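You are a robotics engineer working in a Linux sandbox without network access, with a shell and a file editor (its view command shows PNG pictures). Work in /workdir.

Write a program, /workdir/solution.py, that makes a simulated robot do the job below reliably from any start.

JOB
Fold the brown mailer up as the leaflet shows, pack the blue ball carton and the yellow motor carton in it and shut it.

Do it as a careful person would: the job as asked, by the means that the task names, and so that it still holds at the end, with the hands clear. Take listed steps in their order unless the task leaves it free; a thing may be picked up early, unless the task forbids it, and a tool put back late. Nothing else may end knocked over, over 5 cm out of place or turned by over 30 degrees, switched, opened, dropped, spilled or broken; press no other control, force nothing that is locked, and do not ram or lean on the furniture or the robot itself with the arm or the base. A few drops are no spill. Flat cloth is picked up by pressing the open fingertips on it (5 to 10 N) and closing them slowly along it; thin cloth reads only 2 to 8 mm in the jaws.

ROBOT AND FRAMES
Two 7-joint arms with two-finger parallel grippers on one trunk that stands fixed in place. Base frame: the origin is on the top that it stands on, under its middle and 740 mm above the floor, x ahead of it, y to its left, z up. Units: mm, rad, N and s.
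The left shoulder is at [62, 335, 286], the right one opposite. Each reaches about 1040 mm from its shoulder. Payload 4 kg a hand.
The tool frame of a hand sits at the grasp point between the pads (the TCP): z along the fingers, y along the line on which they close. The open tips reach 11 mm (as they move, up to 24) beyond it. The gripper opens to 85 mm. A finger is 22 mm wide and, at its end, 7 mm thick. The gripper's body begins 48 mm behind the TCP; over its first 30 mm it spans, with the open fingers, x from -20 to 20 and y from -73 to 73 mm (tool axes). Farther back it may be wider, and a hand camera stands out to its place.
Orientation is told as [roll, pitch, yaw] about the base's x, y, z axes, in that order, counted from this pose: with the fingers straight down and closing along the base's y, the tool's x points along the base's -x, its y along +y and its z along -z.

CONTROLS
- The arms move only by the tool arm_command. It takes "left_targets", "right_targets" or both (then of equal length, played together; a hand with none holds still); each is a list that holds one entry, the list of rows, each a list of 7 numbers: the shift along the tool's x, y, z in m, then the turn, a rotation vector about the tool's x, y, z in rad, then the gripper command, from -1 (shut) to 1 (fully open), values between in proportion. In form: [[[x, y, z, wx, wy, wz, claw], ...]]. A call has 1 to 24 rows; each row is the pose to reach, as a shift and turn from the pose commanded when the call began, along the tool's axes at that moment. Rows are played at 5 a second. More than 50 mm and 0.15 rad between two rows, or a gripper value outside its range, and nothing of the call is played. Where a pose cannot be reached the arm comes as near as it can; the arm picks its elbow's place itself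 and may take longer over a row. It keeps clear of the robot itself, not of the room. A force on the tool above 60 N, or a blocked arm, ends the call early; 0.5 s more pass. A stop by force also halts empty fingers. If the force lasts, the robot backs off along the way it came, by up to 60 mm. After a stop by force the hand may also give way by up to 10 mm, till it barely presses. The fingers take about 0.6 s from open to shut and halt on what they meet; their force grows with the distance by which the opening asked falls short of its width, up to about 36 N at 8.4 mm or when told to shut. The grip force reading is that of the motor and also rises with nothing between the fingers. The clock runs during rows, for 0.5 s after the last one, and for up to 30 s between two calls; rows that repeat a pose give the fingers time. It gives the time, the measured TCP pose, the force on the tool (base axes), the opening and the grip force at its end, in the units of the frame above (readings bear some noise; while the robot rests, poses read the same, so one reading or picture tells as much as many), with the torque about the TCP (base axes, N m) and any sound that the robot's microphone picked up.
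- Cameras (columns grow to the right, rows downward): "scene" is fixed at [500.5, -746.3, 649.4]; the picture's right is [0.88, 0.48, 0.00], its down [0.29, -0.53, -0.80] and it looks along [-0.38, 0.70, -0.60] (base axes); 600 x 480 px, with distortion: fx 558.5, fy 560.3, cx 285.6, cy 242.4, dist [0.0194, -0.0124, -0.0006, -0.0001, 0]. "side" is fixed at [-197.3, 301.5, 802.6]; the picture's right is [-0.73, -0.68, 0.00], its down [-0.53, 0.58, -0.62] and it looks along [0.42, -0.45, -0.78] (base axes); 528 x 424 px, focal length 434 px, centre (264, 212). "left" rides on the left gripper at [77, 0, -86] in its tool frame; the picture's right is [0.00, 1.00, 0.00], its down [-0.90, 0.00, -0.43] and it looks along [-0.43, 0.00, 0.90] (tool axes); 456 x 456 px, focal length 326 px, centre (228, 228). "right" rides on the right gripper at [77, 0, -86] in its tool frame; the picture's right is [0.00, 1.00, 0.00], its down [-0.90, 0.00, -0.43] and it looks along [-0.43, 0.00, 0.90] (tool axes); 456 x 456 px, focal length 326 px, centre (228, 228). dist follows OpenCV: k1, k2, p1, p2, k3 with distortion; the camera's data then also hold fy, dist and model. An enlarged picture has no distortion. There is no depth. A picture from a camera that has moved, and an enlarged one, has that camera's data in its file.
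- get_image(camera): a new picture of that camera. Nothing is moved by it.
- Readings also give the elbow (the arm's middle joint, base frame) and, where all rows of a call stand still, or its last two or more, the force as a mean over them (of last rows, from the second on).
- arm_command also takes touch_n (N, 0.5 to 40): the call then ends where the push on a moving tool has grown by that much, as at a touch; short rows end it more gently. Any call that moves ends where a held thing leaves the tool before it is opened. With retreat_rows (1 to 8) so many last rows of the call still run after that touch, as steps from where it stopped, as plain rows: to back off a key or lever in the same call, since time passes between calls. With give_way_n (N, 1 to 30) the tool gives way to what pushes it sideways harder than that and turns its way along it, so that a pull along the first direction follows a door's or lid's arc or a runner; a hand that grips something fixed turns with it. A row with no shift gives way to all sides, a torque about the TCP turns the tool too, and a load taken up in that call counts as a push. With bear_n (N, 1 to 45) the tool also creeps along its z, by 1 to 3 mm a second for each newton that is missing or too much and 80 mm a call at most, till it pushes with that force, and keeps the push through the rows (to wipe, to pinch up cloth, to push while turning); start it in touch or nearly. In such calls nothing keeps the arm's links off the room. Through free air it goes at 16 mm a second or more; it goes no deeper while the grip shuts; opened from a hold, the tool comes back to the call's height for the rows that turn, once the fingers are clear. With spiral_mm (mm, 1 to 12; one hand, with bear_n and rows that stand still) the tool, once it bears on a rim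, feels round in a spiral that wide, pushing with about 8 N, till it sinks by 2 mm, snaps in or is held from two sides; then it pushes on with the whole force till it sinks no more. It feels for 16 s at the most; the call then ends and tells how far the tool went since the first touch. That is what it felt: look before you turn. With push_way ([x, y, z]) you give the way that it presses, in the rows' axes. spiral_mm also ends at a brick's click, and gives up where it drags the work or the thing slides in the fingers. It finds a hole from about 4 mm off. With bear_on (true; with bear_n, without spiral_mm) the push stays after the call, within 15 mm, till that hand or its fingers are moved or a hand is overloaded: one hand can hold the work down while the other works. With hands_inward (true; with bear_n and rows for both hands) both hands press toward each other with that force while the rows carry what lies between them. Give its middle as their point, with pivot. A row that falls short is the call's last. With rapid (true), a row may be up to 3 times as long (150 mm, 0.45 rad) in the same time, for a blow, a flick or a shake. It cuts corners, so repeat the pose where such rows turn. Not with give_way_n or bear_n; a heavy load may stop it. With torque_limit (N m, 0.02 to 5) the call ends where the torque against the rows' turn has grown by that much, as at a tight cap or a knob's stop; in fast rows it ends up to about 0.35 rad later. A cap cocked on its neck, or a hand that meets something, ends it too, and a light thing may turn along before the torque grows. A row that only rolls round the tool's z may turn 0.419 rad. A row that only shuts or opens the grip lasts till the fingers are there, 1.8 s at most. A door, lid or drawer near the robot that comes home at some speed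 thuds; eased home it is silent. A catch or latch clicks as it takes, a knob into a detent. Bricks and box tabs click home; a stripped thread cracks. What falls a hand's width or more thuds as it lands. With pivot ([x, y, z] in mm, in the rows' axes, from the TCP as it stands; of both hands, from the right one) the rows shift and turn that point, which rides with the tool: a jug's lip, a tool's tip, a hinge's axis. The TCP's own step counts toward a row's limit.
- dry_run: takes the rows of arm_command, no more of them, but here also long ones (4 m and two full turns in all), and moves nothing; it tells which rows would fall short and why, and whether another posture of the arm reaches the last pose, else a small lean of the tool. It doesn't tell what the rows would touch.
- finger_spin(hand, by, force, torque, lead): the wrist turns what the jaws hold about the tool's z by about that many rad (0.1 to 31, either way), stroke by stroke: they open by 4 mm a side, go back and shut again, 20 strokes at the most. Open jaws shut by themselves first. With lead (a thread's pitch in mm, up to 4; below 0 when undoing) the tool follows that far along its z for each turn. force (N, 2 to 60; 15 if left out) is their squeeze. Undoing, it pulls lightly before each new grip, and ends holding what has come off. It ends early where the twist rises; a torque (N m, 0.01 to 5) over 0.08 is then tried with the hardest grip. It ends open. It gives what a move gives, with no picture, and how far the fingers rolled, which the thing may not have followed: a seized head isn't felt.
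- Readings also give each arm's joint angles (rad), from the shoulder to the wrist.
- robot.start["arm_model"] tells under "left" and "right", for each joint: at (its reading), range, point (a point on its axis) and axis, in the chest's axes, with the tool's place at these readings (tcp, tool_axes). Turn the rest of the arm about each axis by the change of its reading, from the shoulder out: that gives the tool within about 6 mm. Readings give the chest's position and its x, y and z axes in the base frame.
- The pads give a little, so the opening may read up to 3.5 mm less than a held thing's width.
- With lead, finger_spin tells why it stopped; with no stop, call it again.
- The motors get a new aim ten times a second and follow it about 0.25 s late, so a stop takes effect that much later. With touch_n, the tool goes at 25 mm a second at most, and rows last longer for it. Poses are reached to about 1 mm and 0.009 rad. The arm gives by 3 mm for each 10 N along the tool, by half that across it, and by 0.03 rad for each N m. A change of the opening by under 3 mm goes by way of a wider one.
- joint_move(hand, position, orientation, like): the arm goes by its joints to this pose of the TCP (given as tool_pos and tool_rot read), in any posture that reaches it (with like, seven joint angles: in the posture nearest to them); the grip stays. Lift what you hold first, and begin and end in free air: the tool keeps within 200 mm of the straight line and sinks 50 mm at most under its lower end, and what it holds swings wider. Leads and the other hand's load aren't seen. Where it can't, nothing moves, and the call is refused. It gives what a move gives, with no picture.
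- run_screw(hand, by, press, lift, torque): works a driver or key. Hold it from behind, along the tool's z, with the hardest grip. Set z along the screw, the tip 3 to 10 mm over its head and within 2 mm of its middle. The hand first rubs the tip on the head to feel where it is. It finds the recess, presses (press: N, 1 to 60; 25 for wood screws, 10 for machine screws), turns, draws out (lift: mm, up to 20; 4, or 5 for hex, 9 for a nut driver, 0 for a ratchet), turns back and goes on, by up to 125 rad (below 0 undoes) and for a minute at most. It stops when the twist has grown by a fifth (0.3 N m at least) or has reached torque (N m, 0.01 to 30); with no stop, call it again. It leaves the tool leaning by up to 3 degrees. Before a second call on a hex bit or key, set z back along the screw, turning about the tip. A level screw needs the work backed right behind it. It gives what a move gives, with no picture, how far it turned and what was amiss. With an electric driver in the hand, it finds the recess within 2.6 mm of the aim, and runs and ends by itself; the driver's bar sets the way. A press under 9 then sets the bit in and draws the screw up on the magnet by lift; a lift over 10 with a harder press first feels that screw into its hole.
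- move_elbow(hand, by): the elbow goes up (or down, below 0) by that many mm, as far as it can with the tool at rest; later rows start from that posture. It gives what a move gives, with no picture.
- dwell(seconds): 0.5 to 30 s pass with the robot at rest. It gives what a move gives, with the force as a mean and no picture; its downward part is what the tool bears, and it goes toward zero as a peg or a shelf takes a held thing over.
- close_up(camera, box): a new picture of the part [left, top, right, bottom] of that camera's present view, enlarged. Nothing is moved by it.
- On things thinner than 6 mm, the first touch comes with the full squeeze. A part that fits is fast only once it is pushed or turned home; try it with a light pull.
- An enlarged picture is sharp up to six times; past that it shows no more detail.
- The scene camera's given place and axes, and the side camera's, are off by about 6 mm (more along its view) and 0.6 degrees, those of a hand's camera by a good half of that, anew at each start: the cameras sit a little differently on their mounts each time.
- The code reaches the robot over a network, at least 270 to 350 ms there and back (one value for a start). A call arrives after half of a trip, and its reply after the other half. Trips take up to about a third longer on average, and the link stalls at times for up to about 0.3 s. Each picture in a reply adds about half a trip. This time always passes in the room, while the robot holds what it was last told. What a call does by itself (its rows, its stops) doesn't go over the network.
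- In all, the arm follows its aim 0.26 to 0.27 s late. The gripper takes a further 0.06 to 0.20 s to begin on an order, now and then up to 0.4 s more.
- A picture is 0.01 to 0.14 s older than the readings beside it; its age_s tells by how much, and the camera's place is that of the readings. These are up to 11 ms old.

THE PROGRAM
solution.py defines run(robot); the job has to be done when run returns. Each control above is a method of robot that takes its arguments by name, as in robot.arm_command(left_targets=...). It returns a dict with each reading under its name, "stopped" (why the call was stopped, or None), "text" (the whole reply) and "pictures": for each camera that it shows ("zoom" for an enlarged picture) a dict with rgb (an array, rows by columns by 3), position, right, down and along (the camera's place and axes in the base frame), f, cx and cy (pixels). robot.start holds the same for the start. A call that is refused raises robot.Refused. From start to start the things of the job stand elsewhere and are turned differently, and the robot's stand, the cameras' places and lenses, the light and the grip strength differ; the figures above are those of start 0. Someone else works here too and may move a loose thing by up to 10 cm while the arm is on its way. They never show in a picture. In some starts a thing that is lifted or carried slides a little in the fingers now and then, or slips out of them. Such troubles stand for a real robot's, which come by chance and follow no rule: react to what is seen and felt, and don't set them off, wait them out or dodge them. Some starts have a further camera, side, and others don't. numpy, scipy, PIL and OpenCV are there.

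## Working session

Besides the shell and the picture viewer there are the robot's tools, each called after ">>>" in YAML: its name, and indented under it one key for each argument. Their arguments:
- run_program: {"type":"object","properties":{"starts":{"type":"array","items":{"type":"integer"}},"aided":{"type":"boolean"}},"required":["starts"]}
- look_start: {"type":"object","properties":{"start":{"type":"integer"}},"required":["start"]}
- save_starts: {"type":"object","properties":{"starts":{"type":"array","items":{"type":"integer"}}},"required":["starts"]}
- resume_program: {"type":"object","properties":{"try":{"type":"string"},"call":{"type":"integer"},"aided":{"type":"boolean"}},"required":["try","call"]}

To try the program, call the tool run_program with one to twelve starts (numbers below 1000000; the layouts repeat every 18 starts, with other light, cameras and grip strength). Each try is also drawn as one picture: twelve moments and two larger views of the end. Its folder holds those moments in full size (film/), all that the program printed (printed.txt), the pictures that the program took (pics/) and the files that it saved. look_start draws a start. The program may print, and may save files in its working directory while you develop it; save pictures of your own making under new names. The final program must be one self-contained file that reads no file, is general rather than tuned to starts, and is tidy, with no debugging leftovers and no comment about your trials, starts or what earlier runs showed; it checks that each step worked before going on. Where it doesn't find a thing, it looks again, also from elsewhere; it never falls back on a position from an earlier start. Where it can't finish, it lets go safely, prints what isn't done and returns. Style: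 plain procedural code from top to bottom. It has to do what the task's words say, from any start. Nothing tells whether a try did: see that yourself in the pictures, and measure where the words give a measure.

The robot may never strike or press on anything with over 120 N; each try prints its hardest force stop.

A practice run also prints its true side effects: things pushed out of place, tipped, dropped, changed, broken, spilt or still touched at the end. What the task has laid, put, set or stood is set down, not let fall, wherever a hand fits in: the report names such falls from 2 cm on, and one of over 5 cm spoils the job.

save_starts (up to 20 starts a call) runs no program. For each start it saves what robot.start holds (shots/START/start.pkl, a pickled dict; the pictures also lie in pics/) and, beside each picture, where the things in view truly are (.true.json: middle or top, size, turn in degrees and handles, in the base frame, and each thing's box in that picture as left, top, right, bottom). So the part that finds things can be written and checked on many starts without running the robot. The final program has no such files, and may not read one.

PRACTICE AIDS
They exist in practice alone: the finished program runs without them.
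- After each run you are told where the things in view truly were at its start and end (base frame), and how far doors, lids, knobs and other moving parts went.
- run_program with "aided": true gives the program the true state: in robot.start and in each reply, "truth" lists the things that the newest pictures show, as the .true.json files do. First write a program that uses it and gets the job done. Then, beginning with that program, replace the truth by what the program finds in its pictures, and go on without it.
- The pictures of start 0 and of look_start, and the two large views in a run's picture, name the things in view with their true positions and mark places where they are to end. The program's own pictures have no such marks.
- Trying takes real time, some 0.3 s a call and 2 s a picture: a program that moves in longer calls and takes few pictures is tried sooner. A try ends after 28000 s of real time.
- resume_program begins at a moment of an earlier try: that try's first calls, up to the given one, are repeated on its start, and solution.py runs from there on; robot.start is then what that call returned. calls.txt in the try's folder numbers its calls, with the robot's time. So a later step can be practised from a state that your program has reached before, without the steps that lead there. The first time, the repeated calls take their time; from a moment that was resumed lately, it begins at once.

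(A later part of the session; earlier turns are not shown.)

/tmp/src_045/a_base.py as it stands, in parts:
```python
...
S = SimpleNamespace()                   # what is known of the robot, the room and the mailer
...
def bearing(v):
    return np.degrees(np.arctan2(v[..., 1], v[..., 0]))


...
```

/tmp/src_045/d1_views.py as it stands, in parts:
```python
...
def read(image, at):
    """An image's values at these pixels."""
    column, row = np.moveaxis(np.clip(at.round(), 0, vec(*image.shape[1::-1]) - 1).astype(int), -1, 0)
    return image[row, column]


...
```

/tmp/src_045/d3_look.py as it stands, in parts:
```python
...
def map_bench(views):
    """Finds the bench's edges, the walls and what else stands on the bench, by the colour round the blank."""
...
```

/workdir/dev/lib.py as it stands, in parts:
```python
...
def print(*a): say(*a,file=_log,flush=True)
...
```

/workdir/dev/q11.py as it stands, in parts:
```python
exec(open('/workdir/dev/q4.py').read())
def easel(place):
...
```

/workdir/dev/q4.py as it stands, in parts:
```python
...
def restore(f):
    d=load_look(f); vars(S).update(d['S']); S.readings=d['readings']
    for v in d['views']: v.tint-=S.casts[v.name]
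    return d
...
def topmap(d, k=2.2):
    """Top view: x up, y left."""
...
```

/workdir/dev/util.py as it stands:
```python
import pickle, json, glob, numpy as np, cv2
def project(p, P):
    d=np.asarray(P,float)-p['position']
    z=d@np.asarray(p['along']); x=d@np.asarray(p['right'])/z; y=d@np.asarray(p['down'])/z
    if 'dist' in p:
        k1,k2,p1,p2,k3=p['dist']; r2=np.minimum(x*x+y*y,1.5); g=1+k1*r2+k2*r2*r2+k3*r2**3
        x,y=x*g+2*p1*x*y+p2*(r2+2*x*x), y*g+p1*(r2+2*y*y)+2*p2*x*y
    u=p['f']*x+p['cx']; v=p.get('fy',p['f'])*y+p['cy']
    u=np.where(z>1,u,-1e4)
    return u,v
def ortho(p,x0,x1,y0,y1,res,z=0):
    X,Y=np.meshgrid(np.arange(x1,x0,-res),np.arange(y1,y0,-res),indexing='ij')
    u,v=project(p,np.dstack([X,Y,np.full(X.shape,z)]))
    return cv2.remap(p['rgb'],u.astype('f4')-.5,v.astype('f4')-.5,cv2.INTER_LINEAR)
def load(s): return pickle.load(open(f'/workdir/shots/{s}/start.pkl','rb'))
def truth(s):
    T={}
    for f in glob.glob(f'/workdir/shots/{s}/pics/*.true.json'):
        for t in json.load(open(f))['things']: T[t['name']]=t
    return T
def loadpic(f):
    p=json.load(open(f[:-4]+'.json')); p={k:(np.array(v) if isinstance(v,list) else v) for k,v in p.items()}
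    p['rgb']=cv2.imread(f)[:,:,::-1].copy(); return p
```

```bash
cd /workdir && cat src/d1_views.py src/e_hold.py
```

```text
# ---------------------------------------------------------------- cameras

EYE = vec(77, 0, -86)                   # a hand's camera in the tool frame
EYE_AXES = np.column_stack([V, vec(-0.902, 0, -0.431), vec(-0.431, 0, 0.902)])
MOUNT_LEEWAY = vec(5, 5, 5, 0.5, 0.5, 0.5, 2, 2)
FIXTURES = np.array([(-from_pole(z * Z), 0, z, 26) for z in range(110, 800, 30)] + [(-145, 0, 840, 65), (0, 0, 35, 55)]
                    + [(x, 0, 100, 42) for x in (-80, -40, 0, 45)]
                    + [(60, 330 * s, z, 58) for s in (1, -1) for z in range(20, 340, 40)], float)


def arm_balls(hand):
    """Middles and radii of balls that cover an arm, and of those that cover its fingers."""
    p, R, _ = measured(hand)
    chain = np.column_stack([arm_now(hand), LINK_RADII + 4])
    chain = np.vstack([2 * chain[0] - chain[1], chain])
    fingers = [[*(p + R @ vec(0, s * (width(hand) / 2 + out), back)), radius] for s in (1, -1)
               for back, out, radius in ((10, 4, 14), (-8, 7, 16), (-26, 12, 20), (-48, 8, 26))]
    return np.vstack([np.linspace(chain[i], chain[i + 1], 4)[:3] for i in range(8)] + [chain[8:10]]), np.array(fingers)


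def view_of(name, picture):
    """A picture with its camera's data and the balls that hide things from it.

    Its tint holds the logarithms of red over green and of green over blue, which shade leaves unchanged."""
    balls = [FIXTURES]
    for hand in HANDS:
        arm, fingers = arm_balls(hand)
        balls += [arm[:16] if hand == name else arm, fingers]
    light = np.log(cv2.GaussianBlur(picture['rgb'].astype(np.float32), (0, 0), 0.7) + 4)
    return SimpleNamespace(
        name=name, rgb=picture['rgb'], tint=light[..., :2] - light[..., 1:] - S.casts[name],
        eye=np.array(picture['position'], float),
        R=np.column_stack([picture['right'], picture['down'], picture['along']]),
        focal=vec(picture['f'], picture.get('fy', picture['f'])), centre=vec(picture['cx'], picture['cy']),
        dist=np.array(picture.get('dist', np.zeros(5)), float), balls=np.vstack(balls))


def balance(views):
    """Takes one camera's colour cast out of its pictures, so that their coolest greys have no tint."""
    tints = np.vstack([cv2.blur(view.tint, (7, 7))[view.rgb.min(-1) > 45][::9] for view in views])
    cast = np.median(tints[np.argsort(tints.sum(-1))[len(tints) // 10:len(tints) // 3]], 0)
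    S.casts[views[0].name] += cast
    for view in views:
        view.tint -= cast


def take_view(name):
    return view_of(name, call('get_image', camera=name)['pictures'][name])


def pixels(view, points, mount=None):
    """Where points appear in a picture. A mount holds the errors of a camera's seat and of its arm's readings."""
    shift, turn, offset = np.split(S.mounts[view.name] if mount is None else mount, (3, 6))
    ahead = (points + vec(*offset, 0) - view.eye) @ (view.R @ rot(turn, length(turn))) + shift
    xy = ahead[..., :2] / np.maximum(ahead[..., 2:], 1)
    r2, (k1, k2, p1, p2, k3) = np.minimum(dot(xy, xy), 1.5)[..., None], view.dist
    xy = xy * (1 + r2 * (k1 + r2 * (k2 + r2 * k3)) + 2 * (xy @ vec(p2, p1))[..., None]) + r2 * vec(p2, p1)
    return xy * view.focal + view.centre - 0.5


def framed(view, at):
    return ((at > 1) & (at < vec(*view.rgb.shape[1::-1]) - 2)).all(-1)


def hidden(eye, points, balls):
    """Which points lie behind one of the balls."""
    to_balls = balls[:, :3] - eye
    nearest = unit(points - eye) @ to_balls.T
    along = np.clip(nearest, 0, length(points - eye)[..., None])
    return (dot(to_balls, to_balls) - 2 * along * nearest + along ** 2 < balls[:, 3] ** 2).any(-1)


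def seen(view, points):
    return framed(view, pixels(view, points)) & ~hidden(view.eye, points, view.balls)


def read(image, at):
    """An image's values at these pixels."""
    column, row = np.moveaxis(np.clip(at.round(), 0, vec(*image.shape[1::-1]) - 1).astype(int), -1, 0)
    return image[row, column]


def coloured(tint, kind):
    """Which tints are those of the mailer, of a carton or of the tray."""
    red, green = tint[..., 0], tint[..., 1]
    if kind == 'mailer':
        return (red > 0.08) & (red < 0.38) & (green > 0.15) & (green < 0.55) & (red + green > 0.3)
    if kind == 'blue':
        return (red < 0.15) & (green < -0.14) & (red + green < -0.16)
    if kind == 'yellow':
        return (red > 0) & (green > np.minimum(np.maximum(0.65, 2 * red), 0.1 + 3.3 * red)) & (green > 0.25)
    return (red > 0.5) & (green < 0.4)


def strength(tint, kind):
    """A measure that falls steadily from the colour of a thing to the colours round it."""
    red, green = tint[..., 0], tint[..., 1]
    if kind == 'mailer':
        return np.clip(red + green, -0.1, 0.65)
    return np.clip(-red - green, -0.6, 0.9) if kind == 'blue' else np.clip(green - red / 2, -0.2, 0.9)


def share_seen(hand, pose, points):
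    """The share of these points that a hand's camera would see from a pose."""
    eye = pose[0] + pose[1] @ EYE
    x, y, z = ((points - eye) @ pose[1] @ EYE_AXES).T
    in_picture = (np.abs(x) < 0.66 * z) & (y > -0.66 * z) & (y < 0.3 * z)
    return np.mean(in_picture & ~hidden(eye, points, np.vstack([FIXTURES, *arm_balls(OTHER[hand])])))


def gap_to_other(hand, balls):
    """The least gap between an arm along each of several paths and the other arm, as it stands and as it will rise."""
    other = OTHER[hand]
    risen = ease_of(other, [[above(measured(other))]], swivels=(0,))[2][0, 0]
    return arms_gap(balls, np.array([arm_now(other), risen]))


def go_and_see(points, earlier):
    """Takes a free hand to where it sees these points anew after the earlier views. Returns its picture in a list."""
    options, target = [], points.mean(0) * vec(1, 1, 0)
    eyes = [view.eye for view in earlier if view.name in HANDS]
    for hand in (hand for hand in HANDS if hand != S.holder):
        poses = []
        for distance, turn, top in product((60, 160, 260), range(0, 360, 20), (1, -1)):
            way = heading(turn)
            R = lean(np.degrees(np.arctan2(distance, 400)) - 14 * top, way, top * way)
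            poses.append((target + way * distance + Z * 400 - R @ EYE, R, S.aim[hand][2]))
        margin, swivel, balls = ease_of(hand, [[pose] for pose in poses])
        for i in np.flatnonzero((margin > 15) & (gap_to_other(hand, balls) > 55)):
            p, R, _ = poses[i]
            novelty = min([length(p + R @ EYE - eye) for eye in eyes] + [250]) / 250
            way = length(p - S.aim[hand][0]) / 2000 + (3 - np.trace(R.T @ S.aim[hand][1])) / 30
            options.append((share_seen(hand, poses[i], points) * novelty - way, hand, poses[i], swivel[i]))
    for _, hand, pose, swivel in sorted(options, key=lambda option: -option[0])[:3]:
        try:
            rise(hand)
            swing_to(hand, pose, swivel)
            return [take_view(hand)]
        except Failed:
            continue
    return []


def pan(hand):
    """Pictures all round from one spot near the flat blank, taken as the upright hand rolls."""
    middle = spots(weight_centre()[None], S.place)[0]
    points = middle + grid(range(-400, 401, 40), range(-400, 401, 40), [380])
    points = points[(length((points - shoulder(hand))[:, :2]) > 300) & (length(points[:, :2]) > 180)]
    paths = [[(p, lean(0, U, heading(bearing(p - shoulder(hand)) + turn)), 85.0) for turn in range(-150, 151, 60)]
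             for p in points]
    margin, swivel, balls = ease_of(hand, paths, swivels=(0, -20))
    margin = np.minimum(margin, gap_to_other(hand, balls) - 30)
    best = np.argmax(np.minimum(margin, 15) - length((points - middle)[:, :2]) / 100)
    path = min(paths[best], paths[best][::-1], key=lambda path: -np.trace(path[0][1].T @ S.aim[hand][1]))
    rise(hand)
    swing_to(hand, path[0], swivel[best])
    views = []
    for pose in path:
        glide(hand, [pose, pose, pose], turn=0.14)
        views.append(take_view(hand))
    balance(views)
    return views


# ---------------------------------------------------------------- holding and placing the mailer

def front_grip(u, tilt, camera):
    """A pinch on the front wall; tilt leans the wrist towards +u, and camera is the side that the camera faces."""
    return tips(vec(u, -54, 27), lean(tilt, U, camera * U))


GRIPS = {(u * s, tilt * s, camera): front_grip(u * s, tilt * s, camera)
         for u, tilt in ((58, 10), (48, 24), (30, 0)) for s in (1, -1) for camera in (1, -1)}


def grips_opposite(s):
    return {key: [grip] for key, grip in GRIPS.items() if key[0] * s < -40}


def tilted(grip, roll, pitch=0.0):
    """The grip with the mailer's side at +u raised by roll and its lid raised by pitch."""
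    T, foot = rot(V, -roll) @ rot(U, pitch), vec(-93 * np.sign(roll), -54, 0)
    return foot + T @ (grip[0] - foot) + Z, T @ grip[1], grip[2]


def approach(hand, pose, swivel, balls):
    """Brings a hand down to a pose in the mailer's frame. A mailer that nobody holds is looked at first."""
    if S.holder is None:
        park(OTHER[hand], balls)
    rise(hand)
    swing_to(hand, above(placed(pose)), swivel)
    if S.holder is None:
        expected = S.place
        look(quick=True)
        if apart(expected, S.place) > 15:
            raise Failed('the mailer has been moved')
    work(hand, [above(pose), pose, pose])


def enter(plan, part):
    """Brings the hand for a part of the plan to the start of its path, and returns that hand and that path."""
    approach(plan.hand[part], plan.path[part][0], plan.swivel[part], plan.balls[part])
    return plan.hand[part], plan.path[part]


def check_pinch(hand):
    if not 0.8 < width(hand) < 7:
        raise Failed('the card is not between the fingers')


def take_hold(hand, key, swivel, balls):
    """Lowers the open fingers over the front wall, which may lean out, and shuts them on it."""
    if (hand, key) == (S.holder, S.grip):
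        return
    let_go()
    grip, out = GRIPS[key], 0 if S.locked else 30
    astride = opened(shifted(grip, -out / 2 * V), 34 + out)
    approach(hand, shifted(astride, 50 * Z), swivel, balls)
    if work(hand, [astride], step=6, touch_n=12):
        raise Failed('the fingers came down on the front wall')
    S.holder, S.grip, S.folds['front'] = hand, key, 90
    work(hand, [opened(grip, 32), opened(grip, 18), grip, grip, grip])
    check_pinch(hand)


def hold_front(plan):
    take_hold(plan.hand['hold'], plan.key['hold'], plan.swivel['hold'], plan.balls['hold'])
    return plan.hand['hold'], GRIPS[plan.key['hold']]


def let_go(opening=30.0):
    """The hand that holds the mailer, if any, lets go and rises."""
    if S.grip and not S.locked:
        S.folds['front'] = 78
    hand, S.holder, S.grip = S.holder, None, None
    if hand:
        if S.aim[hand][2] < opening and width(hand) > 0.8:
            set_grip(hand, opening)
        glide(hand, [shifted(S.aim[hand], 50 * Z)], step=20)
        rise(hand)


def pressing(u, v, R, opening=0.0):
    """The pose with the lowest corner of the fingertips a little above a spot of the flat card."""
    down = R.T @ -Z
    corner = vec(11 * np.clip(down[0] * 50, -1, 1), (opening / 2 + 3.3) * np.clip(down[1] * 50, -1, 1), -3)
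    return tips(vec(u, v, 13), R, opening, corner + 3 * unit(down * vec(0, 1, 1)))


def touch_card(hand, pose):
    if not work(hand, [shifted(pose, -16 * Z)], step=2, touch_n=2):
        raise Failed('the fingers did not meet the card')
    S.holder = hand


def bear_down(hand, pose, force):
    """A hand that stands at a pressing pose presses the card on the bench and keeps pressing."""
    touch_card(hand, pose)
    for _ in range(3):
        press(hand, force, 3, bear_on=True)
        if S.readings[hand + '_contact_force'][2] > 0.6 * force:
            return
    raise Failed('the holding hand does not press on the card')


def place_in(hand, grip):
    """The place of a thing that a hand holds with this grip."""
    p, R, _ = S.aim[hand]
    M = R @ grip[1].T
    return vec(*(p - M @ grip[0])[:2], bearing(M[:, 0]))


def slide(hand, key, places):
    """Slides the mailer through these places by its front wall."""
    balls = np.vstack(ease_at(hand, [above(GRIPS[key]), GRIPS[key]], places, swivels=(0,))[2])
    if (hand, key) == (S.holder, S.grip):
        park(OTHER[hand], balls)
    take_hold(hand, key, 0.0, balls)
    places = places + np.linspace(1, 0, len(places))[:, None] * wrap(S.place - places[0])
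    poses = [placed(shifted(GRIPS[key], Z), place) for place in places[1:]] + [placed(GRIPS[key], places[-1])]
    try:
        lead(hand, poses, 25)
    finally:
        S.place = place_in(hand, GRIPS[key])
    check_pinch(hand)
    look()
    if apart(S.place, places[-1]) > 30:
        raise Failed('the mailer did not follow the hand')


def plan_here(ways):
    return choose(ways, S.place[None], np.zeros(1))


def drag(goal):
    """Draws the flat blank some way towards goal with a fingertip, which slips on it for half of its stroke."""
    shift = unplaced((goal * vec(1, 1, 0), DOWN, 0))[0]
    shift *= min(1, 65 / length(shift))
    starts = {(turn, camera): pressing(*-0.4 * shift[:2], lean(30, heading(turn), camera * heading(turn)))
              for turn in range(0, 360, 30) for camera in (1, -1)}
    plan = plan_here([way_of(work={key: [pose, shifted(pose, 1.8 * shift)] for key, pose in starts.items()})])
    if plan.margin < -15:
        raise Failed('no hand reaches the flat blank')
    hand, path = enter(plan, 'work')
    touch_card(hand, path[0])
    press(hand, 8, 3, shift=frames(S.place)[1] @ (1.8 * shift))
    let_go()
    S.place = S.place + (goal - S.place) * min(1, 65 / apart(goal, S.place))
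    look()


def arrange_flat(ways):
    """Picks a way to do a step on the flat blank, which has no handle, and drags it only if it has to."""
    plan = plan_here(ways)
    for _ in range(6):
        if plan.margin >= 10:
            break
        places = S.place + grid(range(-180, 181, 12), range(-180, 181, 12), [0])
        places = places[(footing(places) > 10) | (apart(places, S.place) < 1)]
        other = choose(ways, places, apart(places, S.place) / 5 + 10)
        if other.score <= plan.score:
            break
        drag(other.place)
        plan = plan_here(ways)
    return plan


def arrange_folded(ways):
    """Picks a way to do a step, and first slides the mailer if there is a better place for it."""
    plan, legs = plan_here(ways), []
    grips = {(hand, key): [above(grip), grip] for hand in HANDS for key, grip in GRIPS.items()}
    for spacing in (30, 18):
        if plan.margin >= 20 and plan.score > -10:
            break
        chart = explore(S.place, spacing, footing, grips, (S.holder, S.grip))
        reached = np.isfinite(chart.cost[0]) & (footing(chart.places) > 8)
        other = choose(ways, chart.places[reached], chart.cost[0, reached]) if reached.any() else plan
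        if other.score > plan.score:
            plan, legs = other, legs_to(chart, other.place, (other.hand.get('hold'), other.key.get('hold')))
    for (hand, key), places in legs:
        slide(hand, key, places)
    return plan


def arrange(ways):
    """Picks a way to do a step and brings the mailer to its place for that."""
    plan = arrange_folded(ways) if folded('front') else arrange_flat(ways)
    if plan.margin < -15:
        raise Failed('the arms cannot reach the mailer as this step needs')
    return plan
```

```bash
cd /workdir && cat src/f_steps.py src/h_run.py
```

```text
# ---------------------------------------------------------------- the walls

def lifting(u, deg, overlap):
    """Upright shut fingers with their narrow side against the edge of the front wall as it rises."""
    radius = 60.5 - overlap
    return tips(vec(u, -54 - radius * cos(deg), radius * sin(deg) - 0.5), lean(0, -V, -V), 0.0, CORNER)


def ploughing(u, f, deg, radius, tilt=38.0, turn=0.0):
    """Leaning shut fingers under the front wall (f = -1) or the back wall (f = 1) as it is folded by deg."""
    way = f * cos(turn) * V + sin(turn) * U
    return tips(swung(vec(u, 54 * f, CARD / 2), f * V, deg, radius), lean(tilt, way, way), 0.0, CORNER)


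def front_path(u, tilt, turn):
    """The fingers go down beside the front wall's edge, lift it, leave it and then push from under it."""
    edge = ((-0.7, -4.5), (-0.7, 9.5), (5, 9.5), (12, 9.5), (22, 9), (30, 8.5), (45, 7), (60, 5.5), (70, 4),
            (70, -12), (15, -25))
    under = [(12, 80)] + [(deg, 50) for deg in range(18, 147, 8)]
    return ([shifted(lifting(u, 0, -9.5), 9 * Z)] + [lifting(u, deg, overlap) for deg, overlap in edge]
            + [ploughing(u, -1, deg, radius, tilt, turn) for deg, radius in under])


def raise_front():
    """Lifts the front wall by its edge, then folds it well past upright so that it stays up.

    Friction does the lifting, so the fingers go in farther if the blank gives way to them."""
    if folded('front'):
        return
    holds = {(turn, camera): [pressing(0, 30 + abs(turn) / 4, lean(25, way, camera * way), 80)]
             for turn in (0, 25, -25, 50, -50) for way in [heading(90 + turn)] for camera in (1, -1)}
    paths = {(u, turn): front_path(u, 35, turn) for u, turn in ((30, 0), (-30, 0), (30, 30), (-30, -30))}
    moving = swept({'front': 30}, {'front': 90}, {'front': 145})
    plan = arrange([way_of(0, [(0, -40, 0)], moving, hold=holds, work=paths)])
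    holder, path = enter(plan, 'hold')
    bear_down(holder, path[0], 33)
    hand, path = enter(plan, 'work')
    work(hand, path[1:3] + [path[2]] * 2, step=2.5)
    inward = heading(S.place[2] + 90)
    S.place = S.place + inward * np.clip(13 + inward @ S.readings[hand + '_contact_force'], 0, 4)
    work(hand, path[2:10], step=2.5)
    work(hand, path[10:14], step=10)
    work(hand, path[14:], step=8)
    wait(4)
    work(hand, path[:20:-1] + [shifted(path[20], -30 * V)], step=12)
    rise(hand)
    let_go()
    confirm({'front': 85})


def back_path(s, turn):
    """The fingers go in under the lid, raise it with the back wall and slide down to push on the wall itself."""
    R = ploughing(0, 1, 0, 0, turn=turn)[1]
    spiral = ((20, 15, 198), (20, 30, 195), (20, 45, 192), (0, 60, 188), (0, 80, 175), (-20, 95, 150), (-20, 98, 120),
              (-20, 98, 80), (-20, 100, 50), (-20, 115, 50), (-20, 130, 52), (-20, 138, 54), (-20, 142, 54))
    return ([tips(vec(22 * s, v, z), R, 0.0, CORNER) for v, z in ((305, 30), (254, 16))]
            + [ploughing(u * s, 1, deg, radius, turn=turn) for u, deg, radius in spiral])


def tipping(key, s):
    """From a pinch on the front wall a hand tips the blank, lays it down again and opens to press on the base."""
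    (u, tilt, camera), grip = key, GRIPS[key]
    return [grip, tilted(grip, 0, 14), tilted(grip, 25 * s, 14), tilted(grip, 0, 14), grip, opened(grip, 14),
            pressing(u, -37, lean(tilt / 2, U, camera * U), 50)]


def back_way(s):
    """The way to fold the back wall while the other hand presses on a side wall, after tipping the blank if need be."""
    moving = np.vstack([swept({'back': 15}, {'back': 60}, {'back': 150}),
                        grid((100 * s, 160 * s, 222 * s), (-55, 55), [50])])
    holds = {(turn, camera): [pressing(-150 * s, -10, lean(38, way, rot(Z, camera) @ way))]
             for turn in (0, 30) for way in [-s * cos(turn) * U - sin(turn) * V] for camera in (0, 90, -90)}
    way = way_of(s, [(-150 * s, -10, 0), (0, 54, 0)], moving, work={turn: back_path(s, turn * s) for turn in (0, 25)},
                 hold_side=holds)
    if S.folds['back'] < 20:
        way.parts['hold'] = {key: tipping(key, s) for key in GRIPS if abs(key[0]) < 50}
    return way


def lift_lid(plan):
    """Gets a finger under the lid and creases the back wall.

    The finger stays there, or the lid's weight would tip the blank over."""
    (holder, _), hold = hold_front(plan), plan.path['hold']
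    work(holder, hold[1:3], step=10)
    check_pinch(holder)
    hand, path = enter(plan, 'work')
    work(hand, path[1:2], step=15)
    work(holder, hold[3:], step=10, turn=0.08)
    bear_down(holder, hold[-1], 18)
    work(hand, path[2:9], step=12)
    wait(3)
    work(hand, path[7:3:-1] + [shifted(path[4], -12 * Z)], step=20)
    let_go(80)
    S.holder = hand
    confirm({'back': 48})


def raise_back():
    """Folds the back wall well past upright, once more if it does not then stay upright."""
    for _ in range(3):
        if S.folds['back'] > 87:
            return
        plan = arrange([back_way(s) for s in (1, -1)])
        if 'hold' in plan.path:
            lift_lid(plan)
        else:
            let_go()
        holder, path = enter(plan, 'hold_side')
        bear_down(holder, path[0], 25)
        hand, path = (plan.hand['work'], plan.path['work']) if 'hold' in plan.path else enter(plan, 'work')
        work(hand, path[4:], step=12)
        press(hand, 15, 10)
        depth = S.aim[hand][0][2] - 5.3
        for force in (25, 33, 33, 33, 38, 38, 42, 42):
            if S.aim[hand][0][2] > depth:
                press(hand, force, 7)
        wait(2)
        work(hand, path[:9:-1] + [shifted(path[10], 90 * V)], step=12)
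        rise(hand)
        let_go()
        S.folds.update({('back ear', 1): -25, ('back ear', -1): -25})
        confirm({'back': 88, 'front': 70})


def sweeping(s, f, crease, radius, gain, deg):
    """Leaning shut fingers on the outer face of an ear or wing with an upright crease, as it is folded by deg."""
    turn = -5 + min(deg, 150) * gain
    way = s * cos(turn) * U - f * sin(turn) * V
    R, face = lean(38, way, way), s * sin(deg) * U + f * cos(deg) * V
    point = crease + radius * (s * cos(deg) * U - f * sin(deg) * V) + face * (CARD / 2 + 6.3 * abs(face @ R[:, 1]))
    return tips(point, R, 0.0, CORNER)


def sweep_path(s, f, crease, radius, gain, most):
    """The fingers come in from the side, behind an ear or wing, and take it round its crease."""
    arc = [sweeping(s, f, crease, radius, gain, deg) for deg in np.linspace(0, most, 13)]
    behind = shifted(arc[0], 32 * f * V)
    return [shifted(behind, 60 * s * U), behind] + arc


def sweep(hand, path, s, seconds):
    """Folds an ear or wing far past square, so that it springs back to square, and leaves it."""
    work(hand, path[:2], step=25)
    work(hand, path[2:], step=9)
    wait(seconds)
    work(hand, [path[12], path[10], path[8], shifted(path[8], 70 * s * U)], step=20)


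def ear_paths(s):
    return (sweep_path(s, 1, vec(90.2 * s, 54, 28), 33, 0.28, 165),
            sweep_path(s, -1, vec(90.2 * s, -54, 28), 33, 0.16, 150))


def fold_ears():
    """Folds in the two ears of one side."""
    sides = [s for s in (1, -1) if not (folded(('back ear', s)) and folded(('front ear', s)))]
    if not sides:
        return
    plan = arrange([way_of(s, work={0: sum(ear_paths(s), [])}, hold=grips_opposite(s)) for s in sides])
    hold_front(plan)
    hand, _ = enter(plan, 'work')
    for path in ear_paths(plan.side):
        sweep(hand, path, plan.side, 2)
    rise(hand)
    confirm({('back ear', plan.side): 86, ('front ear', plan.side): 82})


def nudge_path(u, turn):
    """A push that sets the back wall upright, so that its ears lie low enough for a side wall to go over them."""
    arc = [ploughing(u, 1, deg, 50, turn=turn) for deg in (70, 95, 80)]
    away = shifted(arc[0], 90 * V)
    return [away, shifted(arc[0], 10 * V)] + arc[1:] + [away]


def side_pose(s, point, opening, tilt, finger):
    """A hand at a side wall; point is the outer face of its inner finger (-1) or the pad of its outer finger (1)."""
    R = lean(tilt, s * U, -V)
    outward = np.sign(R[:, 1] @ (s * U))
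    return tips(point, R, opening, outward * finger * (opening / 2 + 6.3 * (finger < 0)) * V)


def side_paths(s):
    """The paths that get under a side wall, raise it, crease its top down on the ears and roll the rest over them."""
    crease = vec(93 * s, -8, CARD / 2)
    under = [side_pose(s, vec(238 * s, -8, 25), 0, 25, -1), side_pose(s, vec(203 * s, -8, 12), 0, 38, -1)]
    rising = [side_pose(s, swung(crease, s * U, deg, radius), opening, 38, -1) for deg, radius, opening in
              ((25, 106, 0), (50, 104, 0), (70, 100, 0), (70, 100, 28), (70, 100, 55), (85, 98, 55))]
    rolling = [side_pose(s, vec(u * s, -8, z), opening, tilt, 1) for u, z, opening, tilt in
               ((115, 52, 55, 38), (97, 44, 55, 38), (97, 54, 28, 34), (96, 46, 20, 22), (96, 38, 34, 14),
                (95, 30, 38, 0), (95, 20, 36, 0), (95, 13, 30, 0), (95, 12, 20, 0))]
    return under, rising, rolling


def lock_side(hand, s):
    """Squeezes the rolled wall, drags its tabs to their slots and presses them home. Returns whether they clicked."""
    grip, clicks = side_pose(s, vec(94.5 * s, -8, 12), 9, 0, 1), S.clicks
    work(hand, [opened(grip, 20), opened(grip, 12), opened(grip, 6), opened(grip, 0), opened(grip, 0)], step=3)
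    work(hand, [opened(grip, 7)] * 3 + [opened(shifted(grip, -7 * Z), 7)], step=2)
    work(hand, [opened(grip, 7), opened(grip, 40)], step=4)
    over = tips(vec(88 * s, -8, 82), grip[1])
    work(hand, [opened(over, 40), over, over], step=20)
    for v in (0, 24, -20):
        top = shifted(over, v * V - 20 * Z)
        work(hand, [shifted(top, 9 * Z)], step=15)
        work(hand, [top], step=3)
        press(hand, 20, 8)
        work(hand, [shifted(top, 15 * Z)], step=10)
        if S.clicks >= clicks + 2:
            break
    return S.clicks > clicks


def roll_side():
    """Raises one side wall and rolls it over the ears until its tabs click into their slots."""
    ways = []
    for s in (s for s in (1, -1) if s not in S.locked):
        holds = {key: path + [tilted(path[0], 12 * s)] for key, path in grips_opposite(s).items()}
        ways.append(way_of(s, [(85 * s, 0, 0), (-93 * s, -20, 0)], grid((160 * s, 222 * s), (-55, 0, 55), [30]),
                           work={0: sum(side_paths(s), [])}, hold=holds))
        if not S.locked:
            ways[-1].parts['nudge'] = {turn: nudge_path(30 * s, turn * s) for turn in (0, 30, 55)}
    if not ways:
        return
    plan = arrange(ways)
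    s = plan.side
    holder, grip = hold_front(plan)
    if 'nudge' in plan.path:
        hand, path = enter(plan, 'nudge')
        work(hand, path[1:2], step=25)
        work(hand, path[2:3], step=6)
        work(hand, path[3:4], step=2)
        work(hand, path[4:], step=20)
    under, rising, rolling = side_paths(s)
    hand, _ = enter(plan, 'work')
    work(holder, [tilted(grip, 12 * s)], step=10, turn=0.08)
    check_pinch(holder)
    work(hand, under[1:], step=15)
    work(holder, [grip], step=10, turn=0.08)
    work(hand, rising, step=11)
    S.folds.update({('outer', s): 50, ('top', s): 40, ('inner', s): 60})
    work(hand, rolling[:2], step=6)
    work(hand, rolling[2:4], step=2.5, turn=0.05)
    work(hand, rolling[4:6], step=4, turn=0.06)
    work(hand, rolling[6:], step=3)
    if not lock_side(hand, s):
        raise Failed('the tabs of a side wall did not click home')
    rise(hand)
    S.folds.update({('top', s): 85, ('inner', s): 95})
    confirm({('outer', s): 90})
    S.locked.append(s)


# ---------------------------------------------------------------- the lid

LID_HINGE = vec(0, 57.5, 62)
FLAP_HINGE = vec(0, 62, 166.3)


def wing_path(s):
    return sweep_path(s, 1, vec(82.5 * s, 61, 122), 36, 0.35, 172)


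def lid_grip(u, height, tilt, camera):
    return tips(vec(u, FLAP_HINGE[1], height), lean(tilt, U, camera * U))


def over_lid(grip):
    """The open hand above the upright lid."""
    return opened(shifted(grip, (250 - grip[0][2]) * Z), 85)


def pinch_lid(plan, part):
    """Lowers the open fingers over the upright lid and shuts them on it. Returns the hand."""
    hand, (_, grip, *_) = enter(plan, part)
    if work(hand, [opened(grip, 85)], step=8, touch_n=12):
        raise Failed('the fingers came down on the flap')
    work(hand, [opened(grip, opening) for opening in (70, 55, 40, 28, 16, 8, 0, 0, 0)])
    check_pinch(hand)
    return hand


def fold_wing():
    """One hand holds the lid by its top while the other folds a wing."""
    ways = []
    for s in (s for s in (1, -1) if not folded(('wing', s))):
        grips = {(tilt, camera): lid_grip(0, 152, -s * tilt, camera) for tilt in (0, 12) for camera in (1, -1)}
        holds = {key: [over_lid(grip), grip] for key, grip in grips.items()}
        ways.append(way_of(s, work={0: wing_path(s)}, hold_lid=holds))
    if not ways:
        return
    plan = arrange(ways)
    let_go()
    S.holder = pinch_lid(plan, 'hold_lid')
    hand, path = enter(plan, 'work')
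    sweep(hand, path, plan.side, 5)
    rise(hand)
    let_go(50)
    confirm({('wing', plan.side): 95})


def bending(camera, deg):
    """The pinch on the flap with the flap bent forward by deg."""
    (p, R, _), T = lid_grip(0, 175, 0, camera), rot(U, deg)
    return FLAP_HINGE + T @ (p - FLAP_HINGE), T @ R, 0.0


def bend_flap(plan):
    """Creases the flap so that it stays bent forward by about 40 degrees."""
    hand, path = pinch_lid(plan, 'bend'), plan.path['bend']
    S.folds['flap'] = 15
    work(hand, path[2:], step=10, turn=0.09)
    wait(5)
    check_pinch(hand)
    S.folds['flap'] = 40
    work(hand, [path[7], path[6], path[5], opened(path[5], 30)], step=10, turn=0.09)
    work(hand, [opened(shifted(path[5], -70 * path[5][1][:, 2]), 30)], step=15)


def on_lid(deg, along):
    """A point of the lid once it has come down by deg from upright, and the way that its outer face looks."""
    return LID_HINGE + along * (cos(deg) * Z - sin(deg) * V), cos(deg) * V + sin(deg) * Z


def touching(point, face, finger, opening, tilt, camera):
    """An open hand whose front (-1) or rear (1) fingertip touches the card at point."""
    R = lean(tilt, -V, camera * U)
    offset = vec(0, finger * np.sign(R[1, 1]) * (opening / 2 + 3.15), -3.15)
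    return tips(point + (CARD / 2 + 3.15) * face, R, opening, offset)


def tuck_path(camera):
    """The front finger leads the flap's edge in behind the front wall; then the rear finger takes the lid down."""
    path = []
    for lid, flap, along, opening, tilt in (
            (-6, 15, 45, 30, 15), (-2, 42, 45, 30, 15), (14, 46, 44, 35, 15), (30, 50, 42, 45, 15),
            (42, 60, 39, 45, 22), (47, 75, 37, 45, 30), (48, 95, 35, 45, 32), (49, 114, 34, 45, 32),
            (57, 114, 34, 45, 31), (64, 114, 34, 45, 30)):
        point, face = on_lid(lid + flap, along)
        path.append(touching(point - LID_HINGE + on_lid(lid, 104.3)[0], face, -1, opening, tilt, camera))
    return path + [touching(*on_lid(lid, along), 1, opening, tilt, camera) for lid, along, opening, tilt in
                   ((68, 63, 45, 20), (71, 62, 70, 10), (80, 62, 72, 8), (90, 62, 72, 8), (94, 62, 72, 8))]


def shut_lid():
    """With one finger behind the mailer, the other hand bends the flap, tucks it in and presses the lid down."""
    if S.folds['lid'] > 84 and S.folds['flap'] > 70:
        return
    backs = {turn: ploughing(0, 1, 84, 34, 45, turn) for turn in (0, 30, -30)}
    plan = arrange([way_of(
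        on_bench=grid((-93, 93), (-54, 54), [0]),
        bend={camera: [over_lid(bending(camera, 0))] + [bending(camera, deg) for deg in range(0, 71, 10)]
              for camera in (1, -1)},
        tuck={camera: tuck_path(camera) for camera in (1, -1)},
        hold_back={turn: [shifted(pose, 45 * V), pose] for turn, pose in backs.items()})])
    let_go()
    holder, path = enter(plan, 'hold_back')
    S.holder = holder
    work(holder, [shifted(path[1], 8 * V)], step=15)
    work(holder, path[1:], step=3)
    if S.folds['flap'] < 34:
        bend_flap(plan)
    hand, path = enter(plan, 'tuck')
    for pose in path[1:]:
        work(hand, [pose], step=6, turn=0.07)
    wait(5)
    work(hand, [shifted(path[-1], 60 * Z)], step=8)
    rise(hand)
    work(holder, plan.path['hold_back'][:1], step=15)
    let_go()
    S.folds['flap'] = 90
    confirm({'lid': 91}, 10)


# ---------------------------------------------------------------- the job

def back_off():
    """Lets go and takes both hands up, each first back along its fingers, the holding one last."""
    for hand in sorted(HANDS, key=lambda hand: hand == S.holder):
        S.aim[hand] = p, R, opening = measured(hand)
        if p[2] < CLEAR - 30:
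            try:
                if width(hand) > max(opening, 0) + 0.8:
                    set_grip(hand, width(hand) + 16)
                glide(hand, [shifted(S.aim[hand], -50 * R[:, 2])], step=12)
                rise(hand)
            except (Failed, S.robot.Refused) as trouble:
                print(f'The {hand} hand could not back off: {trouble}')
    S.holder = S.grip = S.carrier = None
    try:
        stand_clear()
    except (Failed, S.robot.Refused) as trouble:
        print(f'The hands could not stand clear: {trouble}')


def persist(step, *arguments):
    """Does a step. After a failure it lets go, looks again and starts anew, elsewhere if an arm was blocked."""
    S.shunned, trusted = [], () if step is shut_lid else ('lid', 'flap')
    for attempts_left in range(4, -1, -1):
        try:
            if attempts_left < 4 and step is not survey:
                look([name for name in fold_leeway() if name[0] != 'inner' and name not in trusted])
            return step(*arguments)
        except (Failed, S.robot.Refused) as trouble:
            if isinstance(trouble, Blocked):
                S.shunned.append(S.place)
            back_off()
            if not attempts_left:
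                raise Failed(trouble)
            print(f'Trying again, since {trouble}.')


def begin(robot):
    """Sets up what is known before the first look."""
    S.robot, S.readings, S.model, S.clicks = robot, dict(robot.start), robot.start['arm_model'], 0
    S.holder = S.grip = S.carrier = S.lifted = None
    S.place, S.folds, S.locked, S.cartons, S.packed = vec(250, 0, 90), dict(FLAT), [], {}, {}
    S.blocks, S.walls = {}, [(Z, 5000.0)]
    S.aim = {hand: (None, None, min(width(hand), 85.0)) for hand in HANDS}
    S.aim = {hand: measured(hand) for hand in HANDS}
    S.mounts = {name: np.zeros(len(MOUNT_LEEWAY)) for name in robot.start['pictures']}
    S.casts = {name: np.zeros(2, np.float32) for name in S.mounts}
    for name, picture in robot.start['pictures'].items():
        balance([view_of(name, picture)])


JOB = (('finding the blank', survey), ('raising the front wall', raise_front), ('raising the back wall', raise_back),
       ('folding in the first two ears', fold_ears), ('folding in the other two ears', fold_ears),
       ('locking the first side wall', roll_side), ('locking the other side wall', roll_side),
       ('packing the blue carton', pack, 'blue'), ('packing the yellow carton', pack, 'yellow'),
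       ('folding the first wing', fold_wing), ('folding the other wing', fold_wing), ('shutting the lid', shut_lid))


def run(robot):
    begin(robot)
    for done, (_, step, *arguments) in enumerate(JOB):
        try:
            persist(step, *arguments)
        except Failed as trouble:
            print(f'Stopped, since {trouble}. Not done: ' + ', '.join(entry[0] for entry in JOB[done:]) + '.')
            return
    back_off()
    print('The mailer is folded, packed and shut.')
```

```bash
cd /workdir && cat dev/q4.py dev/aid.py; ls runs | tail -60; cat dev/t3.py
```

```text
exec(open('/workdir/dev/vl.py').read())
def restore(f):
    d=load_look(f); vars(S).update(d['S']); S.readings=d['readings']
    for v in d['views']: v.tint-=S.casts[v.name]
    return d
import json
def pic(run, name):
    j=json.load(open(f'runs/{run}/pics/{name}.json')); j['rgb']=cv2.imread(f'runs/{run}/pics/{name}.png')[:,:,::-1].copy()
    v=view_of(name.split('_')[1], j); v.balls=FIXTURES; return v
def topmap(d, k=2.2):
    """Top view: x up, y left."""
    xs=np.arange(800,-400,-k); ys=np.arange(900,-1000,-k); cells=grid(xs,ys,[0]); acc=[]
    for v in d['views']:
        at=pixels(v,cells); ok=framed(v,at)&(((cells-v.eye)@v.R[:,2])>50)
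        c=read(v.rgb,at).astype(float); c[~ok]=np.nan; acc.append(c.astype(np.float32))
    import warnings; warnings.simplefilter('ignore')
    im=np.nan_to_num(np.nanmedian(acc,0)).reshape(len(xs),len(ys),3).astype(np.uint8).copy()
    px=lambda p: (int((900-p[1])/k),int((800-p[0])/k))
    for b in S.blocks.values():
        m=(block_distance(cells,*b)<0).reshape(im.shape[:2]).astype(np.uint8); cv2.drawContours(im,cv2.findContours(m,0,1)[0],-1,(255,0,0),1)
    m=(edge_distance(cells,S.edges)>0).reshape(im.shape[:2]).astype(np.uint8); cv2.drawContours(im,cv2.findContours(m,0,1)[0],-1,(0,255,0),1)
    t=d['truth'].get('mailer leaflet')
    if t: cv2.polylines(im,[np.array([px(p) for p in spots(np.array([(u,v,0.) for u,v in rectangle(-210,210,-96,96)]),tplace(t))])],True,(255,255,0),1)
    for p,r in (((0,0),65),((60,330),55),((60,-330),55)): cv2.circle(im,px(p),int(r/k),(0,0,255),1)
    return im,px


# ================================================================ development overlay
import pickle, time, sys, traceback
np.set_printoptions(suppress=True, precision=1, linewidth=220)
_log = open('log.txt', 'w'); _T = {}; _N = [0, time.time(), 0]; _call = call
def log(*a): print(*a, file=_log, flush=True)
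_NAMES = {'front wall': 'front', 'back wall': 'back', 'lid': 'lid', 'tuck flap': 'flap'}
for _w, _s in (('right', 1), ('left', -1)):
    for _a, _b in (('front ear',) * 2, ('back ear',) * 2, ('outer wall', 'outer'), ('wall top', 'top'), ('inner wall', 'inner'), ('lid wing', 'wing')):
        _NAMES[f'{_w} {_a}'] = (_b, _s)
def _note(r):
    for t in r.get('truth') or []: _T[t['name'].replace('brown mailer ', '')] = t
def _short(k): return k if isinstance(k, str) else '+-'[k[1] < 0] + ''.join(w[0] for w in k[0].split())
def true_folds(): return {k: _T[n]['now'] for n, k in _NAMES.items() if n in _T}
def true_place():
    t = _T.get('brown mailer'); return None if t is None else vec(*t['centre'][:2], t['yaw'])
def state():
    if 'brown mailer' not in _T: return ''
    t = _T['brown mailer']
    return ' '.join(f'{_short(k)}={a:.0f}' for k, a in true_folds().items() if abs(a) >= 2) + f' @{t["centre"][0]:.0f},{t["centre"][1]:.0f},{t["yaw"]:.0f}' + (f' tilt{t["tilt"]}' if t['tilt'] else '')
def call(control, **kw):
    try: r = _call(control, **kw)
    except S.robot.Refused as e:
        _N[0] += 1; log(f'#{_N[0]} REFUSED {control} {kw.get("hand")} {str(e)[:300]}'); raise
    _N[0] += 1; _note(r)
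    h = kw.get('hand') or ('left' if 'left_targets' in kw else 'right' if 'right_targets' in kw else None)
    who = [f.name for f in traceback.extract_stack()[-7:-1] if f.name not in ('glide', 'work', '<module>', 'run', 'persist', '_persist')]
    line = f'#{_N[0]} {time.time()-_N[1]:.0f}/{S.readings["time_s"]:.0f} {control[:5]} {">".join(who[-3:])}'
    if h and hasattr(S, 'place'):
        p, R, _ = unplaced(measured(h)); M = frames(S.place)[1]
        line += f' {h[0]} tip{(p + R[:, 2] * tip_length(width(h))).round().astype(int)} F{M.T @ S.readings[h + "_contact_force"]} w{width(h)} q{np.array(S.readings[h + "_joint angles"])}'
    extra = [l[:260] for l in r['text'].split('\n') if l and not l.startswith(('left_', 'right_', 'time_s', 'chest', 'left joints', 'right joints', 'stopped in', 'hardest press', 'stops so far'))]
    if control not in ('get_image', 'close_up'): log(line, state(), (r.get('stopped') or '')[:90], extra or '')
    return r
def keep(tag, views, **more):
    _N[2] += 1
    views = [{**vars(v), 'rgb': cv2.imencode('.png', v.rgb)[1]} for v in views]
    views = [{k: x for k, x in v.items() if k in ('name', 'rgb', 'eye', 'R', 'focal', 'centre', 'dist', 'balls')} for v in views]
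    pickle.dump(dict(tag=tag, views=views, truth=dict(_T), true_folds=true_folds(), true_place=true_place(), n=_N[0],
                     readings={k: v for k, v in S.readings.items() if k not in ('pictures', 'truth', 'text')},
                     S={k: v for k, v in vars(S).items() if k not in ('robot', 'readings', 'views', 'room')}, **more), open(f'look{_N[2]:03}.pkl', 'wb'))
_choose = choose
def choose(ways, places, effort):
    t = time.time(); plans = p = _choose(ways, places, effort)
    log(f'  choose {len(places)} {time.time()-t:.1f}s', p.place, 'side', p.side, f'margin {p.margin:.0f} score {p.score:.0f}', p.hand, p.key, {k: float(v) for k, v in p.swivel.items()})
    return plans
_detours = detours
def detours(hand, goal):
    r = _detours(hand, goal)
    if r[0]: log('  detour', hand, vec(*S.readings[hand + '_joint angles']), r[0][0][2], goal, r[0][0][0].round())
    return r
def report(tag): print(f'#{_N[0]} t{S.readings["time_s"]:.0f} {tag}', end='; '); log('==', tag, f'rt={time.time()-_N[1]:.0f}', state())
_begin, _persist, _match, _look, _map, _find, _search, _back_off = begin, persist, match_mailer, look, map_bench, find_carton, search, back_off
CHEAT = False
def begin(robot): _note(robot.start); _begin(robot)
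def persist(step, *a):
    try: _persist(step, *a)
    except Failed: raise
    except Exception:
        log(traceback.format_exc()); raise
    report(step.__name__)
    pickle.dump({k: v for k, v in vars(S).items() if k not in ('robot', 'readings')}, open(f'state{_N[0]:03}.pkl', 'wb'))
def back_off():
    log('!! back_off', repr(sys.exc_info()[1])); _back_off()
def _errors(place, folds):
    tf = true_folds(); bad = {_short(k): f'{folds.get(k, 0):.0f}/{a:.0f}' for k, a in tf.items() if abs(folds.get(k, 0) - a) > 6}
    return wrap(place - true_place()), bad
def match_mailer(views, unsure):
    t = time.time(); keep(traceback.extract_stack()[-4].name, views, unsure=list(unsure)); r = _match(views, unsure)
    log(f'  look{_N[2]:03} {[v.name[:2] for v in views]} {r.good}/{r.count} doubt {r.doubt:.1f} {time.time()-t:.1f}s', *(_errors(r.place, r.folds) if _T else ()))
    return r
def look(unsure=(), quick=False):
    try: _look(unsure, quick)
    except Failed:
        if not (_T and CHEAT): raise
        log('  MISS failed'); print('MISS', end='; '); S.place = true_place(); S.folds.update(true_folds())
    if _T:
        e, _ = _errors(S.place, S.folds); tf = true_folds()
        if apart(e, 0 * e) > 7 or any(abs(S.folds.get(k, 0) - tf.get(k, 0)) > 20 for k in unsure if k in tf):
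            log('  MISS', e); print('MISS', end='; ')
            if CHEAT: S.place = true_place(); S.folds.update(tf)
def map_bench(views):
    keep('survey', views); _map(views)
    log('  room', [(round(float(bearing(w))), round(float(o))) for w, o in S.edges], len(S.walls), [(b[2], b[1][-4:].round()) for b in S.blocks.values()], _errors(S.place, {}) if _T else S.place)
    log('  mounts', {k: v.round(1).tolist() for k, v in S.mounts.items()})
_CN = {'blue': 'blue ball carton', 'yellow': 'yellow motor carton'}
def search(views, kind):
    r = _search(views, kind)
    if kind in _CN and len(views) < 12: keep('carton', views, kind=kind)
    t = _T.get(_CN.get(kind, 'brown mailer'))
    log(f'  search {kind} look{_N[2]:03}', len(views), r and f'{r.place} {r.good}/{r.count} doubt {r.doubt:.1f}', t and (t['centre'], t['yaw'], t['tilt']))
    return r
039_start29
039_start30
039_start31
039_start32
039_start33
039_start35
040_start28
041_start36
041_start37
041_start38
041_start39
041_start41
041_start44
041_start46
041_start47
041_start48
041_start49
041_start51
041_start52
042_start55
042_start58
042_start60
042_start61
042_start62
042_start63
042_start65
042_start66
042_start67
042_start69
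042_start70
042_start71
043_start58
044_start72
044_start74
044_start75
044_start76
044_start77
044_start78
044_start81
044_start82
044_start83
044_start85
044_start86
044_start87
045_start1009
045_start1012
045_start1014
045_start1015
045_start1016
045_start1017
045_start1019
045_start1020
045_start1021
045_start1023
045_start1024
045_start1025
046_start1015
046_start1016
046_start1020
046_start1023
"""Offline dry run of the planning: true places stand in for vision."""
import sys,time,os; sys.path.insert(0,'/workdir/dev')
import fake
os.makedirs('/tmp/t3_'+sys.argv[1],exist_ok=True); os.chdir('/tmp/t3_'+sys.argv[1]); exec(open('/workdir/solution.py').read())
import util
def survey():
    S.place=true_place(); S.folds=dict(FLAT); ty=vec(*_T['blue ball carton']['centre'])
    for h in HANDS: pan(h)
    front={4:-45,6:-45,13:-45,11:180,15:180}.get(LAYOUT,0)
    off={0:362,1:380,2:363,3:375,4:330,5:365,6:373,7:355,8:360,9:320,10:405,11:130,12:360,13:350,14:365,15:130,16:420,17:410}[LAYOUT]
    w=heading(front+vec(0,90,180,270)); o=ty@w[1]+260
    S.edges=list(zip(w,[off,o,800-off,1260-o])); S.walls=S.edges[1:3]
    S.cartons={k:vec(*_T[n]['centre'][:2],_T[n]['yaw']) for k,n in _CN.items()}
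    S.blocks={0:make_block(spots(grid((-65,65),(-85,85),[0]),(S.cartons['blue']+S.cartons['yellow'])/2),25)}
    if LAYOUT==11: S.blocks[1]=make_block(np.array([(290,150,0),(400,-265,0),(660,-330,0),(660,190,0)],float),270)
    elif LAYOUT==15: S.blocks[1]=make_block(np.array([(345,90,0),(345,-340,0),(660,-400,0),(660,150,0)],float),270)
    else: S.blocks[1]=make_block(spots(grid((-210,210),(0,250),[0]),vec(*(S.place[:2]+(off-S.place[:2]@w[0,:2]-450)*w[0,:2]),front+90)),270)
    maps=pickle.load(open('/workdir/dev/maps.pkl','rb'))
    if LAYOUT in maps: S.edges,S.walls,S.blocks=maps[LAYOUT]
def look(unsure=(),quick=False): pass
def find_carton(name): return S.cartons[name]
def fit(views,kind,place,*a): return SimpleNamespace(share=1,place=place)
def check_carton(*a): pass
_lock=lock_side
def lock_side(*a): _lock(*a); return True
_sd=set_down
def set_down(name,pick,place,most): S.carrier,S.lifted,S.cartons[name]=None,None,place; rise(pick.hand)
_arr=arrange
def arrange(ways):
    a=S.place; p=_arr(ways); print(f'[{p.margin:.0f}'+(f' @{S.place[0]:.0f},{S.place[1]:.0f},{wrap(S.place[2]):.0f}' if a is not S.place else '')+']',end=''); return p
def report(tag): print(tag[:7],end=' ')
JOB=(('s',survey),)+JOB[1:]
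for LAYOUT in map(int,sys.argv[1:]):
    _T.clear(); _N[1]=time.time(); print(LAYOUT,end=' '); f=fake.Fake(LAYOUT,globals()); run(f); print('   ',round(f.t),round(time.time()-_N[1]))
```

```bash
cd /workdir && cat > /tmp/q40.py <<'EOF'
import sys
exec(open('/workdir/dev/q4.py').read())
ims=[]
for f in sys.argv[2:]:
    d=restore(f); map_bench(d['views']); im,px=topmap(d,3.0)
    cv2.putText(im,f.split('/')[-2],(5,15),0,0.5,(255,255,255),1); ims.append(im)
    print(f,[(round(float(bearing(w))), round(float(o))) for w, o in S.edges], list(S.blocks))
while len(ims)%2: ims.append(0*ims[0])
cv2.imwrite(sys.argv[1],np.vstack([np.hstack(ims[i:i+2]) for i in range(0,len(ims),2)])[:,:,::-1])
EOF
cat dev/vl.py; python /tmp/q40.py /tmp/a.png runs/046_start1015/look001.pkl runs/046_start1016/look001.pkl; ls runs/046_start1015/pics | head -30
```

```text
import pickle, cv2, numpy as np, glob, os, sys, time
from types import SimpleNamespace
sys.path.insert(0, '/workdir/dev')
np.set_printoptions(suppress=True, precision=1, linewidth=200)
def tinted(v):
    light = np.log(cv2.GaussianBlur(v.rgb.astype(np.float32), (0, 0), 0.7) + 4); v.tint = light[..., :2] - light[..., 1:]; return v
def load_look(f):
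    d = pickle.load(open(f, 'rb')); d['views'] = [tinted(SimpleNamespace(**{**v, 'rgb': cv2.imdecode(v['rgb'], 1)})) for v in d['views']]; return d
def sheet(ims, k=300, n=5, out='/tmp/a.png'):
    cells = []
    for im in ims:
        if im.ndim == 2: im = cv2.cvtColor(im, cv2.COLOR_GRAY2RGB)
        s = k / max(im.shape[:2]); im = cv2.resize(im, None, fx=s, fy=s, interpolation=cv2.INTER_AREA); c = np.zeros((k, k, 3), np.uint8); c[:im.shape[0], :im.shape[1]] = im[:k, :k]; cells.append(c)
    while len(cells) % n: cells.append(cells[0] * 0)
    cv2.imwrite(out, np.vstack([np.hstack(cells[i:i + n]) for i in range(0, len(cells), n)])[:, :, ::-1])
exec(''.join(open(f).read() for f in sorted(glob.glob('/workdir/src/*.py'))))
def fresh():
    S.mounts = {n: np.zeros(8) for n in ('left', 'right', 'scene', 'side')}; S.casts = {n: np.zeros(2, np.float32) for n in S.mounts}; S.folds = {}; S.holder = None; S.locked = []
def from_start(n):
    import util
    st = util.load(n); fresh(); S.readings = st; S.aim = {h: (0, 0, 85.) for h in HANDS}; S.aim = {h: measured(h) for h in HANDS}
    views = [view_of(k, p) for k, p in st['pictures'].items()]
    for v in views: balance([v])
    return views, util.truth(n)
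def tplace(t): return vec(*t['centre'][:2], t['yaw'])
def overlay(view, kind, place, folds, reach=4):
    im = view.rgb.copy(); sol = posed(kind, place, folds)
    for p in pixels(view, outline_in(view, kind, sol)[2]): cv2.circle(im, tuple(p.round().astype(int).tolist()), 1, (255, 0, 0), -1)
    for p in find_edges(view, kind, sol, reach)[1]: cv2.circle(im, tuple(p.round().astype(int).tolist()), 1, (0, 255, 0), -1)
    return im
runs/046_start1015/look001.pkl [(-3, 988), (87, 929), (177, 416), (-93, 451)] ['things on the next table', 'leaflet', 1, 2, 3, 4, 5, 6]
runs/046_start1016/look001.pkl [(0, 368), (90, 440), (180, 118), (-90, 831)] ['things on the next table', 0]
000_left.json
000_left.png
000_right.json
000_right.png
000_scene.json
000_scene.png
000_side.json
000_side.png
001_scene.json
001_scene.png
002_side.json
002_side.png
003_left.json
003_left.png
004_right.json
004_right.png
008_right.json
008_right.png
010_right.json
010_right.png
013_right.json
013_right.png
016_right.json
016_right.png
018_right.json
018_right.png
021_right.json
021_right.png
022_scene.json
022_scene.png
```

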